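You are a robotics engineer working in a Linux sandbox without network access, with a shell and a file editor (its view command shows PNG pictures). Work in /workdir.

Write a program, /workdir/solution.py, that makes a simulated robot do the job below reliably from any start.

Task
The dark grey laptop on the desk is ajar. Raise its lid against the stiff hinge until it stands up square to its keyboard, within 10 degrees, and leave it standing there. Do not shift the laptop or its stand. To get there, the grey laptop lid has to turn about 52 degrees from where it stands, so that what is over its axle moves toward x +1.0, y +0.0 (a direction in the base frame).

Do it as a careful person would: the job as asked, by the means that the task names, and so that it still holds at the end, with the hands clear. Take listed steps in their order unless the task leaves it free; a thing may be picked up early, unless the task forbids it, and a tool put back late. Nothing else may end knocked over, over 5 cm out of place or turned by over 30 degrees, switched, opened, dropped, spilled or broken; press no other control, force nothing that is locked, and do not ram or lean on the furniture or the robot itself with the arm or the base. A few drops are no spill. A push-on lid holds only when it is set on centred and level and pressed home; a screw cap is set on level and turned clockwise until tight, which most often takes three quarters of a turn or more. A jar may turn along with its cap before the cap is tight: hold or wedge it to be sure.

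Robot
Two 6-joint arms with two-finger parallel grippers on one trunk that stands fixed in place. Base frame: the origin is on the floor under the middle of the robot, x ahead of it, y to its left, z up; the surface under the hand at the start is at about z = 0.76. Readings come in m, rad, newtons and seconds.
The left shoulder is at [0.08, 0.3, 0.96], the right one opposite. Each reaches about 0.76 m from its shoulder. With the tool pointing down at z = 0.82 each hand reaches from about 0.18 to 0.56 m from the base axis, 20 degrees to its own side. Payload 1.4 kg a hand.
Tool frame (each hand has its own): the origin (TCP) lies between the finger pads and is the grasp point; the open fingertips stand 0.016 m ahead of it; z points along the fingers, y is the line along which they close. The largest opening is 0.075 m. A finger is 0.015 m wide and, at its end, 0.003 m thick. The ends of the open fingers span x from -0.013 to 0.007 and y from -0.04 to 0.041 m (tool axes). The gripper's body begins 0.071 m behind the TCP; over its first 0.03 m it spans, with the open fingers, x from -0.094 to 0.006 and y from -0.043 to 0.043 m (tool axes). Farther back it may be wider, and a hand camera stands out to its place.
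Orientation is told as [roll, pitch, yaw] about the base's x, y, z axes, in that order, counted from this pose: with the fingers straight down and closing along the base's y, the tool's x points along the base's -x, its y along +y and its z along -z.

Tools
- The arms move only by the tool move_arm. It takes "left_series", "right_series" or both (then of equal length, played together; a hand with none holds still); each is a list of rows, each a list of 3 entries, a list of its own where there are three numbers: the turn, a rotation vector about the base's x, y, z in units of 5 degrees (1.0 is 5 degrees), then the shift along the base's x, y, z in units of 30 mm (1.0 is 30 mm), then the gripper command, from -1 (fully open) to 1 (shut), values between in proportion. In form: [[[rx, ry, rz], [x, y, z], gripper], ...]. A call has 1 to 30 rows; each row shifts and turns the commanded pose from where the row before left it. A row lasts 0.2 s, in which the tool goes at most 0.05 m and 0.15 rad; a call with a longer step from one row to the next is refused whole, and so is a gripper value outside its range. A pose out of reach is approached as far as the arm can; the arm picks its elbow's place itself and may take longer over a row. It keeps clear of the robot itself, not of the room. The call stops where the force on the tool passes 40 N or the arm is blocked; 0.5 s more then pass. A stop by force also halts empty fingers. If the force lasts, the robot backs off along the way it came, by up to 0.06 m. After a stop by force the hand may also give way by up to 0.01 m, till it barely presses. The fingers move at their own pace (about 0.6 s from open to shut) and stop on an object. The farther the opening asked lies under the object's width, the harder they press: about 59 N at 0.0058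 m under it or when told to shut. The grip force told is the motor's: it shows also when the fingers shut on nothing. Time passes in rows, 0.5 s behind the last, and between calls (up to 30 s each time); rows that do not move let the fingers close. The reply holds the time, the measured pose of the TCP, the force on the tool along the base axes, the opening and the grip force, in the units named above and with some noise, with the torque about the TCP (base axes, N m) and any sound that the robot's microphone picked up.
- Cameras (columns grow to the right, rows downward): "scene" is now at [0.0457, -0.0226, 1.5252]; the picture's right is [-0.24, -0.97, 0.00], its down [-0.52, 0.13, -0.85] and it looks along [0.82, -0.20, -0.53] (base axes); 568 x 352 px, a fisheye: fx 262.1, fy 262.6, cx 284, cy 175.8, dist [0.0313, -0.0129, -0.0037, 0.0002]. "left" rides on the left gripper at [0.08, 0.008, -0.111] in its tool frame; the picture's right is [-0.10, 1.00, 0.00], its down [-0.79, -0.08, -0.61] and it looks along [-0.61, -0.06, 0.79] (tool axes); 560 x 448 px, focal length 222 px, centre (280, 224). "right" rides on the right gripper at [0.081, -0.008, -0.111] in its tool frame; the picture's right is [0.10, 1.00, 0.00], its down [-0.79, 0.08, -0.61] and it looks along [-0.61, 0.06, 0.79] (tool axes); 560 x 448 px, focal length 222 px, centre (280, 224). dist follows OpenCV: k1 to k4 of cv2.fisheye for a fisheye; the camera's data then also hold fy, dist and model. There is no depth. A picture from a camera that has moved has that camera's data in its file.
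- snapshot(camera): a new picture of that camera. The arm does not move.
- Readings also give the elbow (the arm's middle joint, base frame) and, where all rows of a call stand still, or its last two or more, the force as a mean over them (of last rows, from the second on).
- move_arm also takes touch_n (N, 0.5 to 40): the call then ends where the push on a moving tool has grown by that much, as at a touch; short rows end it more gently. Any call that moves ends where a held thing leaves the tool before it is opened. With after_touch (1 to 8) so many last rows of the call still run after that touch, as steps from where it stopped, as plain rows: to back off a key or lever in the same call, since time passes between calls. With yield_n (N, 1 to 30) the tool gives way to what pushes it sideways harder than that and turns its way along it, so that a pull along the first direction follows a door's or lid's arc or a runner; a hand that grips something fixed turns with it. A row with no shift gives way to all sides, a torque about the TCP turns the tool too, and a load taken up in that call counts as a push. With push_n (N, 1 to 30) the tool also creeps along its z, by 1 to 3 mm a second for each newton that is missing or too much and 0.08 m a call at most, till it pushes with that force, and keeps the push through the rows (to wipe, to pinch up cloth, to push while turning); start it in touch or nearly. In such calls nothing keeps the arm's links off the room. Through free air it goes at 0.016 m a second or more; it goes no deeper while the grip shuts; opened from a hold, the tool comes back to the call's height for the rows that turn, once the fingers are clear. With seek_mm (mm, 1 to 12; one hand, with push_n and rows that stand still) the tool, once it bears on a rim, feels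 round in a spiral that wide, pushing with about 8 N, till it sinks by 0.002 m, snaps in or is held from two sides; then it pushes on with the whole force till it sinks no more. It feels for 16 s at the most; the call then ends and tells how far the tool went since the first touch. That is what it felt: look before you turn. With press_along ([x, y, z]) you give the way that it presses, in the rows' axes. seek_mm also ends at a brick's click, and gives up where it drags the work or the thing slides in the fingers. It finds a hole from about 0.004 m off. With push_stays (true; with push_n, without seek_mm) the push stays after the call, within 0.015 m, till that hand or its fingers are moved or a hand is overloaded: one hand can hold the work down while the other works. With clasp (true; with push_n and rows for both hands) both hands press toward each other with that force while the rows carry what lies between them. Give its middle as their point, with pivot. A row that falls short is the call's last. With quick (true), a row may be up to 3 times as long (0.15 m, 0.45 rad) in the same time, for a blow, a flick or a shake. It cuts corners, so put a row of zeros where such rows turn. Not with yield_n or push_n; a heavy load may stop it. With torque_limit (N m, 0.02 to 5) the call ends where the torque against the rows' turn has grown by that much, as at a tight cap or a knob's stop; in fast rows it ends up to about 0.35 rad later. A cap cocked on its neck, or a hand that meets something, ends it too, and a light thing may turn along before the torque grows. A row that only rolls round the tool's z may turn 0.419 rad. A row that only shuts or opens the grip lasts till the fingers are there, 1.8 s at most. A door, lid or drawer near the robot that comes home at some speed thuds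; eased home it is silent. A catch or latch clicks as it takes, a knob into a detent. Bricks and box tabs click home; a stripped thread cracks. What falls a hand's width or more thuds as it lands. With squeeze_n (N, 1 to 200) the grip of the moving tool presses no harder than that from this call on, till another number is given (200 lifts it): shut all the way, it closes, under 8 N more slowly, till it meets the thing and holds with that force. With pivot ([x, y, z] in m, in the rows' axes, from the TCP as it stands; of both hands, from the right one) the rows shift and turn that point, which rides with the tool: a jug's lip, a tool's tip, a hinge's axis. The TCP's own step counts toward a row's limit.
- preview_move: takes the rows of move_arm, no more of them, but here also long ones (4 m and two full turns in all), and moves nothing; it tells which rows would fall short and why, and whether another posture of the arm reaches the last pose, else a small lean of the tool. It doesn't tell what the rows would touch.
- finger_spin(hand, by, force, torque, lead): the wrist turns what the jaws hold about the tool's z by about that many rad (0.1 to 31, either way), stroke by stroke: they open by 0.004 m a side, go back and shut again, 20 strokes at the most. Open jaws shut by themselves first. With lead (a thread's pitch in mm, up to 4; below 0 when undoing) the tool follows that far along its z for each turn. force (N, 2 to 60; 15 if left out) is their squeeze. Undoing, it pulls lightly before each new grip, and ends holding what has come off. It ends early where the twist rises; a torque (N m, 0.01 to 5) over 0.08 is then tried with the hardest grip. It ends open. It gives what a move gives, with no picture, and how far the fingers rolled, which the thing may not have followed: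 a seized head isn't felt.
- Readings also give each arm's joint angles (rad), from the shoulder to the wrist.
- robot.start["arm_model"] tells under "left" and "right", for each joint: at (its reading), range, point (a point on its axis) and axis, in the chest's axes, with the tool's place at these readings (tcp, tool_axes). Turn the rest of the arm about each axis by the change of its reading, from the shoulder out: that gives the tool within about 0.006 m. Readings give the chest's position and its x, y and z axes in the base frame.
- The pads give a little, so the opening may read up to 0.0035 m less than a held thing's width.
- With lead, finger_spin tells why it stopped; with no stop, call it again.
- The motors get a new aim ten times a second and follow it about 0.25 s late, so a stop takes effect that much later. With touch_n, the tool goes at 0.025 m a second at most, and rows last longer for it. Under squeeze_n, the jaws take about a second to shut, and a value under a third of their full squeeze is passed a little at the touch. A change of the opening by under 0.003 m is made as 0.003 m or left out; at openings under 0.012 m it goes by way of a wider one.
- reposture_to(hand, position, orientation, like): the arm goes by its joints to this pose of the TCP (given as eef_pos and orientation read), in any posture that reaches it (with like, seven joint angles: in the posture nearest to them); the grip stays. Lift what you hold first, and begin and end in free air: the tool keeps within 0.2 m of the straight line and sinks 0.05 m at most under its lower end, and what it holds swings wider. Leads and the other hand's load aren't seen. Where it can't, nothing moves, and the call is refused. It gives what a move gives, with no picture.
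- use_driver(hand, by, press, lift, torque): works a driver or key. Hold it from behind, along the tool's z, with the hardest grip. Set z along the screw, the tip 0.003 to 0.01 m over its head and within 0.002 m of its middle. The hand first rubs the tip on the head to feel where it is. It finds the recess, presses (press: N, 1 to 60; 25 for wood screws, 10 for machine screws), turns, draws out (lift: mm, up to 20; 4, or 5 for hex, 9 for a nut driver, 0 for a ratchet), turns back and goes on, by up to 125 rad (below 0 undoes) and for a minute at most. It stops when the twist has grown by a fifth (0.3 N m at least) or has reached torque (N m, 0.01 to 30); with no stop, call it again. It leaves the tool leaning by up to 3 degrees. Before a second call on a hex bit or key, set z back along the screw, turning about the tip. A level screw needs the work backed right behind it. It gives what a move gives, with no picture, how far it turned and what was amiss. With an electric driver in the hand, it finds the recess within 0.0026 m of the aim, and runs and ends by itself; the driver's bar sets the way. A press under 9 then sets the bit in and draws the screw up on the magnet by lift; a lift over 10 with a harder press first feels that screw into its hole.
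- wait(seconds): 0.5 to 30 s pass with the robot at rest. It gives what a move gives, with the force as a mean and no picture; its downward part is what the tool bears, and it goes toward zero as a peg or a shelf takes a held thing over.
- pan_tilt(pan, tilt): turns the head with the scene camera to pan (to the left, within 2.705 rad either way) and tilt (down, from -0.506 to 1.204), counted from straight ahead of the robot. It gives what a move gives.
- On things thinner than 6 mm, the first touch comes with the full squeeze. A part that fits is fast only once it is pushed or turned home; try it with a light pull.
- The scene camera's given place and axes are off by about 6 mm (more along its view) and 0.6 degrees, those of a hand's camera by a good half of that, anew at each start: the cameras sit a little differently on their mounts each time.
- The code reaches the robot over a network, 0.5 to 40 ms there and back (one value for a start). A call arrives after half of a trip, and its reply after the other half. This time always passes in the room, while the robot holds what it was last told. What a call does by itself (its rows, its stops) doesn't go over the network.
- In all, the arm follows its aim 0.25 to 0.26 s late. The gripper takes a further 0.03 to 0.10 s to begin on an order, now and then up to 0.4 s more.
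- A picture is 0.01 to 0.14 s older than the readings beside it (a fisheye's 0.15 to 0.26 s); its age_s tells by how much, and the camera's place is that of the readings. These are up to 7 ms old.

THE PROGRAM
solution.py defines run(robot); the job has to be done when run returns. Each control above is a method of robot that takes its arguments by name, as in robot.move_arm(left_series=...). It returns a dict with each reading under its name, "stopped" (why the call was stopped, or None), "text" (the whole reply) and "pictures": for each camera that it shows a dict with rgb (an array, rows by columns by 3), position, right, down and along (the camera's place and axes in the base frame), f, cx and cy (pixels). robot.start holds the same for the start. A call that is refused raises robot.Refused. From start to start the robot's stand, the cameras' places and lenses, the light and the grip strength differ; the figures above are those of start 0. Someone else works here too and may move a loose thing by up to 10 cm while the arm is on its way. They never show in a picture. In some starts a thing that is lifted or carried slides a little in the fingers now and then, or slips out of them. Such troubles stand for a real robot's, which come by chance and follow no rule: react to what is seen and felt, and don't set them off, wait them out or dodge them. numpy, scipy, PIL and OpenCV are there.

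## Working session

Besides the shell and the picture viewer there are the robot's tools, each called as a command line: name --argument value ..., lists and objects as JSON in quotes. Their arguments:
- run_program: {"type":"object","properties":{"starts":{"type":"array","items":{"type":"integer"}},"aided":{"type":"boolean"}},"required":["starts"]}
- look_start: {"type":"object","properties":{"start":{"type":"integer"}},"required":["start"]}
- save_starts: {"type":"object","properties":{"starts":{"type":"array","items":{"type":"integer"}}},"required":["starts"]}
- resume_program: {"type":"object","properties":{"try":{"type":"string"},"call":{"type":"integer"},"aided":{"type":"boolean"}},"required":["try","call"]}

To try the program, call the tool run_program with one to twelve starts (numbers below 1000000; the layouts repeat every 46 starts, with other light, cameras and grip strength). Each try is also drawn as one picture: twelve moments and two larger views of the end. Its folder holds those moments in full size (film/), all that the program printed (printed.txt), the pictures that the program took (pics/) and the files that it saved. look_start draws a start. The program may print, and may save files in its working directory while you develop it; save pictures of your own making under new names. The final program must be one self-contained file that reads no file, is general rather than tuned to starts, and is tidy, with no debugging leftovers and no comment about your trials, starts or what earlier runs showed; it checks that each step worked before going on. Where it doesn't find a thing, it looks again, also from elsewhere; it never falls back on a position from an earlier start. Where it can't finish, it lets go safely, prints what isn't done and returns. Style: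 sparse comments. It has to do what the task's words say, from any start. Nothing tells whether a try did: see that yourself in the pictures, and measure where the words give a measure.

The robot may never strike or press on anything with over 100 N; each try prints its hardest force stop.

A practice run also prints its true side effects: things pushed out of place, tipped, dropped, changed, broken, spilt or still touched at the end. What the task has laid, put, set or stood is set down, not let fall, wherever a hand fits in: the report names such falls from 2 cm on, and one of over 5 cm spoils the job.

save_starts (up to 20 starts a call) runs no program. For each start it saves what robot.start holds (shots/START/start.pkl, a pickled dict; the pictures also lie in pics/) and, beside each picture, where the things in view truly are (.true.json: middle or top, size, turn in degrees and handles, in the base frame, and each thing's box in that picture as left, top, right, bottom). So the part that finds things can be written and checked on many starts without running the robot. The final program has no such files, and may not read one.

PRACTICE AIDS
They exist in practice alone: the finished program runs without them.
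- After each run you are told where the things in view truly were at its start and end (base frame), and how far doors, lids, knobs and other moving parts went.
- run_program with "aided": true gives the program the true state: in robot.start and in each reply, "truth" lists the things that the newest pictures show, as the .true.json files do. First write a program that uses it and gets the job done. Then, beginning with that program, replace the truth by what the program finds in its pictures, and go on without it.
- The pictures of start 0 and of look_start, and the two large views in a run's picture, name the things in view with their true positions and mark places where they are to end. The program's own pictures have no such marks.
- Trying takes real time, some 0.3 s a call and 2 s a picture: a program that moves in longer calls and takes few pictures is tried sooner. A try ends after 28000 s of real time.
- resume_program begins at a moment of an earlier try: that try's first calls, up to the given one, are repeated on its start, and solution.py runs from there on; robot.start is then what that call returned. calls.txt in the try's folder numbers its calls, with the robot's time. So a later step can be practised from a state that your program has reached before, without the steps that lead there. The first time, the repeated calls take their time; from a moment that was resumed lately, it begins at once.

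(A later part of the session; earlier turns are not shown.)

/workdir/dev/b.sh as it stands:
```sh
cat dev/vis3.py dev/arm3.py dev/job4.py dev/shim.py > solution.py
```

```bash
cd /workdir && cat dev/arm3.py dev/job4.py dev/shim.py
```

```text
# Joint springs (N m/rad) and dry friction (N m), shoulder to wrist.
STIFFNESS = np.array([80.0, 80.0, 80.0, 10.0, 10.0, 10.0])
FRICTION = np.array([0.3, 0.8, 0.6, 0.1, 0.05, 0.05])
UNSEEN_FLEX = 0.05
SHUT = 1.0
FINGERTIP = np.array([0.0, 0.0, 0.016])
NO_FORCE = np.zeros(3)

# Joint angles to be reached, those aimed at to get there, the fingertip's force and the friction torques.
Command = namedtuple("Command", "goal aim force drag")


class Trouble(Exception):
    pass


class Arm:
    def __init__(self, rig, hand):
        self.rig, self.hand = rig, hand
        self.side = 1 if hand == "left" else -1
        model, chest = rig.reading["arm_model"][hand], np.array(rig.reading["chest position"])
        self.used = np.linalg.norm(model["axis"], axis=1) > 0.5
        self.joint_axes = np.array(model["axis"])[self.used]
        self.joint_points = np.array(model["point"])[self.used] + chest
        self.limits = np.array(model["range"])[self.used]
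        self.home = np.array(model["at"])[self.used]
        self.home_tcp = np.array(model["tcp"]) + chest
        self.home_turn = Rot.from_matrix(np.transpose(model["tool_axes"]))
        self.bias, self.offset = np.zeros(6), np.zeros(3)
        self.slacken()
        self.camera = self.mounting(rig.reading["pictures"][hand])

    @property
    def joints(self):
        return np.array(self.rig.reading[self.hand + "_joint angles"])[self.used]

    def slacken(self):
        self.command = Command(self.joints, self.joints, NO_FORCE, np.zeros(6))

    def anchor(self):
        """In free air: if a stop has upset the commanded pose, take it from where the arm has got to."""
        goal, aim, force, drag = self.command
        if np.abs(self.joints - goal).max() > 0.025:
            self.command = Command(self.joints, aim + self.joints - goal, force, drag)

    def chain(self, q):
        turn, shift, axes, points = Rot.identity(), np.zeros(3), [], []
        for axis, point, angle in zip(self.joint_axes, self.joint_points, q - self.home):
            axes.append(turn.apply(axis))
            points.append(turn.apply(point) + shift)
            turn = turn * Rot.from_rotvec(axis * angle)
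            shift = points[-1] - turn.apply(point)
        return turn.apply(self.home_tcp) + shift, turn * self.home_turn, np.array(axes), np.array(points)

    def pose(self, q):
        """The fingertip's place and the hand's turn at these joint readings."""
        tcp, turn, _, _ = self.chain(q + self.bias)
        return tcp + turn.apply(FINGERTIP) + self.offset, turn

    def jacobian(self, q):
        tcp, turn, axes, points = self.chain(q + self.bias)
        return np.hstack([np.cross(axes, tcp + turn.apply(FINGERTIP) - points), axes]).T

    def solve(self, tip, turn, near):
        def error(q):
            at, heading = self.pose(q)
            return np.r_[at - tip, 0.03 * (heading * turn.inv()).as_rotvec()]
        low, high = self.limits.T + [[0.03], [-0.03]]
        low[2] = 0.6
        q = least_squares(error, np.clip(near, low, high), bounds=(low, high)).x
        if np.linalg.norm(error(q)) > 0.01:
            raise Trouble(f"the {self.hand} hand cannot reach far enough")
        return q

    def where(self):
        """The fingertip's place, allowing for the flex that the joint readings miss."""
        return self.pose(self.joints - UNSEEN_FLEX * (self.command.aim - self.joints))[0]

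    def mounting(self, pic):
        """The camera's place and axes in the tool's frame."""
        tcp, turn, _, _ = self.chain(self.joints)
        camera = {key: turn.inv().apply(pic[key]) for key in CAMERA_AXES}
        camera["position"] = turn.inv().apply(pic["position"] - tcp)
        camera["position"] = locate_camera({**pic, **camera}, self.rig.reading[self.hand + "_grip_width"])
        return camera

    def picture(self):
        """A picture from the hand's camera, with the camera's pose corrected like the hand's."""
        pic = self.rig.robot.snapshot(camera=self.hand)["pictures"][self.hand]
        tip, turn = self.pose(self.joints)
        return {**pic, **{key: turn.apply(self.camera[key]) for key in CAMERA_AXES},
                "position": tip + turn.apply(self.camera["position"] - FINGERTIP)}

    def calibrate(self, seen, laptop):
        """Correct the hand's pose so that the laptop as seen from it falls on the known laptop."""
        fix = Rot.from_matrix(laptop.axes(0.0).T @ seen.axes(0.0))
        tip = laptop.hinge + fix.apply(self.pose(self.joints)[0] - seen.hinge)
        self.bias[3:] += np.linalg.solve(self.jacobian(self.joints)[3:, 3:], fix.as_rotvec())
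        self.offset += tip - self.pose(self.joints)[0]

    def bend(self, q, force):
        return self.jacobian(q)[:3].T @ force / STIFFNESS

    def plan(self, path):
        """Commands for (tip, turn, force) waypoints, aiming beyond each by what the joints will yield."""
        commands = [self.command]
        for tip, turn, force in path:
            last = commands[-1]
            goal = self.solve(tip, turn, last.goal)
            motion = goal - last.goal + UNSEEN_FLEX * self.bend(goal, force - last.force)
            largest = np.abs(motion).max()
            drag = FRICTION * np.tanh(4 * motion / largest) if largest > 1e-4 else last.drag
            aim = goal + (1 + UNSEEN_FLEX) * self.bend(goal, force) + drag / STIFFNESS
            commands.append(Command(goal, aim, force, drag))
        return commands

    def steps(self, commands):
        """The turn and shift of the aim from each command to the next."""
        poses = [self.chain(command.aim)[:2] for command in commands]
        return np.array([[(turn_b * turn_a.inv()).as_rotvec(), b - a]
                         for (a, turn_a), (b, turn_b) in zip(poses, poses[1:])])

    def retreat(self, shift, easing):
        """Waypoints that take off the load over the first share of the way, then shift the hand."""
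        tip, turn = self.where(), self.pose(self.command.goal)[1]
        return [(tip + max(s - easing, 0) / (1 - easing) * np.array(shift), turn,
                 max(1 - s / easing, 0) * self.command.force) for s in np.linspace(0.1, 1, 10)]

    def move(self, tip, turn=None, force=NO_FORCE, pace=0.02):
        at, heading = self.pose(self.command.goal)
        shift, more = tip - at, force - self.command.force
        spin = np.zeros(3) if turn is None else (turn * heading.inv()).as_rotvec()
        n = 1 + int(max(np.linalg.norm(shift) / pace, np.linalg.norm(spin) / 0.12, np.linalg.norm(more) / 2.0))
        self.rig.follow({self: [(at + s * shift, Rot.from_rotvec(s * spin) * heading, self.command.force + s * more)
                                for s in np.arange(1, n + 1) / n]})


class Rig:
    def __init__(self, robot):
        self.robot, self.reading = robot, robot.start
        self.arms = [Arm(self, "left"), Arm(self, "right")]

    def follow(self, paths):
        """Take one arm or both, in step, through their waypoints."""
        plans = {arm: arm.plan(path) for arm, path in paths.items()}
        steps = np.array([arm.steps(plan) for arm, plan in plans.items()])
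        counts = 1 + (np.linalg.norm(steps, axis=-1) / [0.14, 0.045]).max((0, 2)).astype(int)
        rows = np.repeat(steps / counts[:, None, None] / [[5 * DEG], [0.03]], counts, axis=1)
        for first in range(0, counts.sum(), 30):
            stopped = self.send({arm.hand + "_series": [[*row, SHUT] for row in series[first:first + 30].tolist()]
                                 for arm, series in zip(plans, rows)})
            if stopped:
                for arm in self.arms:
                    arm.slacken()
                raise Trouble(stopped)
        for arm, plan in plans.items():
            arm.command = plan[-1]

    def send(self, series):
        """Play the rows; returns why they did not run to their end, if so."""
        try:
            self.reading = self.robot.move_arm(**series)
        except self.robot.Refused as refusal:
            raise Trouble(f"a move was refused ({refusal})") from refusal
        return self.reading["stopped"]


def facing(yaw, pitch, roll):
    return Rot.from_euler("ZYZ", [yaw, 90 * DEG + pitch, roll])


def corners(*spans):
    return np.array(list(product(*spans)))


HAND_PARTS = [np.vstack([corners((-0.012, 0.009), (-0.007, 0.007), [0.019]),
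                         corners((-0.055, 0.016), (-0.031, 0.031), (-0.07, -0.055))]),
              corners((-0.094, 0.0), (-0.056, 0.056), (-0.16, -0.066)),
              corners((0.0, 0.11), (-0.03, 0.03), (-0.17, -0.1))]


def arm_mask(pic, arms):
    """Marks where the arms may hide the scene."""
    mask = np.zeros(pic["rgb"].shape[:2], np.float32)
    joint_housing = corners(*[(-0.045, 0.045)] * 3)
    for arm in arms:
        tcp, turn, _, points = arm.chain(arm.joints + arm.bias)
        parts = [tcp + turn.apply(part) for part in HAND_PARTS]
        parts += [np.vstack([a + joint_housing, b + joint_housing]) for a, b in zip(points[1:], points[2:])]
        own_camera = np.linalg.norm(parts[2].mean(0) + arm.offset - pic["position"]) < 0.05
        for part in parts[:2] if own_camera else parts:
            if ((part + arm.offset - pic["position"]) @ pic["along"]).min() > 0 or own_camera:
                pixels = np.clip(project(pic, part + arm.offset), -3e4, 3e4)
                cv2.fillConvexPoly(mask, cv2.convexHull(pixels.astype(np.int32)), 1.0)
    return mask


HEAD_VIEWS = [(0.0, 0.72), (0.3, 0.6), (-0.3, 0.6), (0.0, 0.45)]
FRONT_EDGE, PALM_REST = BASE_BOX[0, 1], -0.002
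LIP_ACROSS = 0.104
LIFT_RADIUS, LIFT_ACROSS = 0.182, 0.05
RESTING_PUSH, MAX_PUSH = 12.0, 26.0
STROKE = 2 * DEG
# The lid runs a little ahead of the middle of the fingertips that push it.
LAST_STROKE = GOAL - 2.5 * DEG
SQUARE = 8 * DEG


def survey(rig, expected=None):
    """Find the laptop with the head's camera."""
    spread = np.array([0.03, 0.03, 0.008, 8 * DEG, 1 * DEG, 15 * DEG, 0.7 * DEG])
    openings = AJAR + DEG * (np.arange(-15, 61, 7.5) if expected else np.array([-15, 0, 15]))
    guesses = [Laptop(0.8, 0.0, DESK_Z + HINGE_HEIGHT, yaw * DEG, STAND_SLOPE, opening)
               for yaw in range(-24, 25, 8) for opening in openings]
    desk = corners(np.arange(-0.2, 0.2, 0.015), np.arange(-0.45, 0.45, 0.015), [0.0])
    for pan, tilt in HEAD_VIEWS:
        rig.robot.pan_tilt(pan=pan, tilt=tilt)
        rig.robot.wait(seconds=0.5)
        pic = rig.robot.snapshot(camera="scene")["pictures"]["scene"]
        hidden = arm_mask(pic, rig.arms)
        for guess in [expected, None] if expected else [None]:
            guess = guess or search(pic, hidden, guesses, desk)
            laptop, match = refine(pic, hidden, guess, spread, (8, 7, 5, 3, 3))
            print("scene", laptop.hinge.round(3), (laptop.vector()[3:] / DEG).round(1), round(match, 2))  #D
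            if match > 0.75:
                return laptop
    raise Trouble("the laptop was not found")


def look(arm, laptop, tip, turn, rough=False):
    """Go to a viewpoint and correct the hand's pose by how the laptop appears from there."""
    place_spread, turn_spread = (0.02, 3 * DEG) if rough else (0.006, 1 * DEG)
    spread = np.array([*[place_spread] * 3, turn_spread, turn_spread, 0.4 * DEG, turn_spread])
    for aside in ([0, 0, 0], [-0.03, 0, 0.03], [-0.02, arm.side * 0.03, 0.01]):
        arm.move(tip + aside, turn)
        miss = (arm.pose(arm.joints)[0] - arm.pose(arm.command.goal)[0]) * 1e3; before = arm.where()  #D
        pic = arm.picture()
        hidden = arm_mask(pic, arm.rig.arms)
        guess = swing(pic, hidden, laptop, arm.chain(arm.joints)[3][4]) if rough else laptop
        seen, match = refine(pic, hidden, guess, spread, (14, 10, 6, 4, 3, 3))
        print("look", arm.hand[0], round(match, 2), *(["miss", miss.round()] if np.abs(miss).max() > 4 else []), end=" " if match > 0.62 else "\n")  #D
        if match > 0.62:
            arm.calibrate(seen, laptop)
            print((arm.bias[3:] / DEG).round(1), ((arm.where() - before) * 1e3).round())  #D
            return
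    raise Trouble(f"the {arm.hand} hand does not see the laptop where it should be")


def stroke(push):
    """Forces over one stroke; it ends eased off, as an arm that rests under a heavy load counts as blocked."""
    return [push] * 4 + [min(push, RESTING_PUSH)]


class Lift:
    """One go at the lid: one hand holds the laptop down while the other pushes the lid up."""

    def __init__(self, rig, laptop, lip_across):
        self.rig, self.laptop = rig, laptop
        self.lifter, self.holder = rig.arms if laptop.y > 0 else rig.arms[::-1]
        self.away = np.array([np.cos(laptop.yaw), np.sin(laptop.yaw), 0.0])
        self.seat = laptop.point(0.0, FRONT_EDGE - 0.004, self.holder.side * lip_across, PALM_REST)

    def heading(self, arm, inward, pitch, roll):
        return facing(self.laptop.yaw - arm.side * inward * DEG, pitch * DEG, -arm.side * roll * DEG)

    def holding_turn(self):
        """The fingertips' edge lies along the slope; the hand stands steeper as the lid makes room."""
        share = np.clip((self.laptop.opening - 42 * DEG) / (20 * DEG), 0, 1)
        inward, pitch = (np.array([58, 33]) + 10 * share) * DEG
        slope = Rot.from_euler("ZY", [self.laptop.yaw, -self.laptop.slope])
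        return slope * facing(-self.holder.side * inward, pitch, -self.holder.side * 90 * DEG)

    def holding_force(self, push):
        """Presses the laptop down and pulls its stand against the push on the lid."""
        shove = push * np.sin(self.laptop.opening - self.laptop.slope)
        return -np.clip(1.4 * push, 15.0, 26.0) * UP - max(1.0, 0.6 * shove - 2.5) * self.away

    def lifting_pose(self, opening, push=0.0):
        """For a hard push the hand points further down, which keeps the wrist's aim within its range."""
        pitch = np.interp(opening, [AJAR, GOAL], [4, -8]) + 1.4 * max(push - 17.0, 0.0)
        return (self.laptop.point(opening, LIFT_RADIUS, self.holder.side * LIFT_ACROSS),
                self.heading(self.lifter, 25, pitch, 100))

    def check_hold(self):
        along, across, normal = self.laptop.axes(0.0) @ (self.holder.where() - self.seat)
        if not (-0.022 < along < 0.013 and abs(across) < 0.016 and abs(normal) < 0.01):
            raise Trouble("the holding fingers are not seated on the laptop")

    def felt_lid(self):
        """The lifting fingertip's distance from the hinge and its angle over the keyboard."""
        along, _, normal = self.laptop.axes(0.0) @ (self.lifter.where() - self.laptop.hinge)
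        return np.hypot(along, normal), np.arctan2(normal, along)

    def take_bearings(self):
        for arm in self.rig.arms:
            arm.bias, arm.offset = np.zeros(6), np.zeros(3)
            viewpoint = self.laptop.hinge + [-0.31, arm.side * 0.16, 0.08]
            look(arm, self.laptop, viewpoint, self.heading(arm, 20, 35, 0), rough=True)

    def hold_down(self):
        """Set the fingertips on the palm rest and draw them down it until the stand's lip catches them."""
        arm, side = self.holder, self.holder.side
        spot = self.seat - 0.014 * self.laptop.axes(0.0)[0]
        arm.move(spot + [-0.13, side * 0.09, 0.13], self.heading(arm, 25, 29, 90))
        look(arm, self.laptop, spot + [-0.06, side * 0.07, 0.04], self.heading(arm, 25, 29, 90))
        arm.move(spot + [-0.05, side * 0.02, 0.015], self.holding_turn())
        arm.move(spot + 0.008 * UP, pace=0.01)
        arm.move(spot, force=-3 * UP, pace=0.003)
        local = lambda: (self.laptop.axes(0.0) @ (arm.where() - self.seat) * 1e3).round()  #D
        print("hold", local(), end=" ")  #D
        self.check_hold()
        for force in (-4.5 * UP - 1.5 * self.away, -9 * UP - 2.5 * self.away, self.holding_force(RESTING_PUSH)):
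            arm.move(self.seat, force=force, pace=0.003)
            print(local(), end=" ")  #D
            self.check_hold()
        print()  #D

    def touch_lid(self):
        arm, side = self.lifter, self.lifter.side
        spot, turn = self.lifting_pose(self.laptop.opening)
        normal = self.laptop.axes(self.laptop.opening)[2]
        under = spot - 0.022 * normal
        look(arm, self.laptop, under + [-0.06, side * 0.2, 0], turn)
        arm.move(under + [-0.04, side * 0.02, 0], turn)
        arm.move(under, pace=0.01)
        arm.move(spot - 0.005 * normal, force=3 * normal, pace=0.004)
        print("touch %.0f %.1f" % (self.felt_lid()[0] * 1e3, self.felt_lid()[1] / DEG))  #D
        if np.linalg.norm(arm.where() - spot) > 0.018:
            raise Trouble("the lifting fingers did not meet the lid")

    def raise_lid(self):
        """Push in short strokes, each only as hard as the hinge demands."""
        push, hardest, laptop = 5.0, RESTING_PUSH + 2.0, self.laptop
        radius, laptop.opening = self.felt_lid()
        for _ in range(100):
            target = min(laptop.opening + STROKE, LAST_STROKE)
            along, _, normal = laptop.axes(target)
            way = normal - np.clip(20 * (radius - LIFT_RADIUS) - 0.05, -0.15, 0.3) * along
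            hardest = max(hardest, push + 2.0)
            self.rig.follow({
                self.lifter: [(*self.lifting_pose(target, push), f * way) for f in stroke(push)],
                self.holder: [(self.seat, self.holding_turn(), self.holding_force(f)) for f in stroke(hardest)]})
            radius, laptop.opening = self.felt_lid()
            T = {t["name"]: t for t in self.rig.reading.get("truth", [])}.get("grey laptop lid")  #D
            print("%.1f r%.0f a%.1f" % (push, radius * 1e3, laptop.opening / DEG), *([T["now"], T["pivot"][0]] if T else []), "h%.0f/%.0f/%.0f" % tuple(laptop.axes(0.0) @ (self.holder.where() - self.seat) * 1e3), file=open("strokes.txt", "a"))  #D
            self.check_hold()
            if abs(radius - LIFT_RADIUS) > 0.025 or laptop.opening > target + 6 * DEG:
                raise Trouble("the lid gave way suddenly")
            if laptop.opening > LAST_STROKE - 1.5 * DEG:
                return
            push += np.clip(0.4 * (target - laptop.opening) / DEG, -2.0, 0.8)
            if push > MAX_PUSH:
                break
        raise Trouble("the hinge does not yield")

    def let_go(self):
        """Ease off and draw back in one motion, the holding hand last."""
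        self.rig.follow({self.lifter: self.lifter.retreat([-0.03, 0, -0.012], 0.4),
                         self.holder: self.holder.retreat([-0.01, 0, 0.02], 0.7)})
        for arm in (self.lifter, self.holder):
            arm.move(arm.where() + [-0.07, arm.side * 0.02, 0.02])
            park(arm)


def park(arm):
    arm.move(arm.home_tcp + [0.05, 0, 0.08], facing(-arm.side * 20 * DEG, 50 * DEG, 0))
    arm.anchor()


def attempt(rig, laptop, lip_across):
    lift = Lift(rig, laptop, lip_across)
    try:
        lift.take_bearings()
        lift.hold_down()
        lift.touch_lid()
        lift.raise_lid()
    except Trouble as trouble:
        print(f"Letting go: {trouble}.")
    for _ in range(3):
        try:
            return lift.let_go()
        except Trouble as trouble:
            print(f"Held up while letting go: {trouble}.")
    raise Trouble("the hands are eased off but not clear")


def run(robot):
    rig = Rig(robot)
    try:
        laptop = survey(rig)
        for arm in rig.arms:
            park(arm)
        for aside in (0.0, 0.0, 0.005, -0.005):
            attempt(rig, laptop, LIP_ACROSS + aside)
            laptop = survey(rig, laptop)
            if laptop.opening > GOAL - SQUARE:
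                break
        done = abs(laptop.opening - GOAL) < SQUARE
        print(f"{'Done' if done else 'Not done'}: the lid stands at {laptop.opening / DEG:.0f} degrees.")
    except Trouble as trouble:
        print(f"Not done, the lid is not known to stand square: {trouble}.")


import pickle as _pickle
np.set_printoptions(precision=4, suppress=True, linewidth=200)
_run = run
VERBOSE = globals().get("VERBOSE", False)
class _Spy:
    def __init__(s, robot): s._r = robot; s.log = []
    def __getattr__(s, n):
        f = getattr(s._r, n)
        if n not in ("move_arm", "snapshot", "wait", "pan_tilt"): return f
        def g(**k):
            r = f(**k)
            s.log.append((n, k, r))
            if n == "move_arm" and (VERBOSE or r["stopped"]):
                h = "left" if "left_series" in k else "right"
                T = {t["name"]: t for t in r.get("truth", [])}
                l = T.get("grey laptop lid"); b = T.get("grey laptop")
                print(f"[{len(s.log)}]", h[0], r["clock"], r[h + "_eef_pos"], r[h + "_wrist_force"], r["stopped"] or "",
                      (l["now"], l["pivot"], l["axis"][0]) if l else "", (b["centre"], b["tilt"]) if b else "")
            return r
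        return g
def run(robot):
    spy = _Spy(robot)
    try: _run(spy)
    finally: _pickle.dump((robot.start, spy.log), open("log.pkl", "wb"))
```

```bash
cd /workdir && ls; ls runs 2>/dev/null | tail; ls tries 2>/dev/null | tail -20
```

```text
dev
pics
runs
shots
solution.py
start0
033_start23
033_start24
033_start25
033_start26
033_start27
034_start15
034_start19
034_start24
035_start15
035_start19
```

```bash
cd /workdir && for d in runs/034* runs/035*; do echo $d; grep -E "look|scene" $d/printed.txt | head -8; done; cat dev/sum.py
```

```text
runs/034_start15
runs/034_start19
runs/034_start24
runs/035_start15
runs/035_start19
"""Per run: the largest true shift of laptop and stand, and the strokes."""
import pickle,numpy as np,sys,os
for d in sys.argv[1:]:
    S,L=pickle.load(open(d+'/log.pkl','rb')); B=[];St=[];Y=[]
    for n,k,r in L:
        T={t['name']:t for t in r.get('truth',[])}
        if 'grey laptop' in T: B.append(T['grey laptop']['centre']); Y.append(T['grey laptop']['tilt'])
        if 'laptop stand' in T: St.append(T['laptop stand']['centre'])
    f=lambda A:(np.linalg.norm(np.array(A)-A[0],axis=1)*1e3).round() if A else [0]
    s=[l.split() for l in open(d+'/strokes.txt')] if os.path.exists(d+'/strokes.txt') else []
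    o=''
    if s:
        p=[float(x[0]) for x in s]; r=[int(x[1][1:]) for x in s]; a=[float(x[2][1:]) for x in s]; h=np.array([[int(v) for v in x[-1][1:].split('/')] for x in s])
        o='n%d push max %.1f end %.1f r %d-%d jump %.1f end %s h %s %s'%(len(s),max(p),p[-1],min(r),max(r),np.diff(a).max(),s[-1][2:4],h.min(0),h.max(0))
    print(d[5:],'laptop %d/%d stand %d/%d'%(max(f(B)),f(B)[-1],max(f(St)),f(St)[-1]),o)
```

```bash
cd /workdir && sh dev/b.sh && python -c "import solution" && echo ok
```

```text
ok
```

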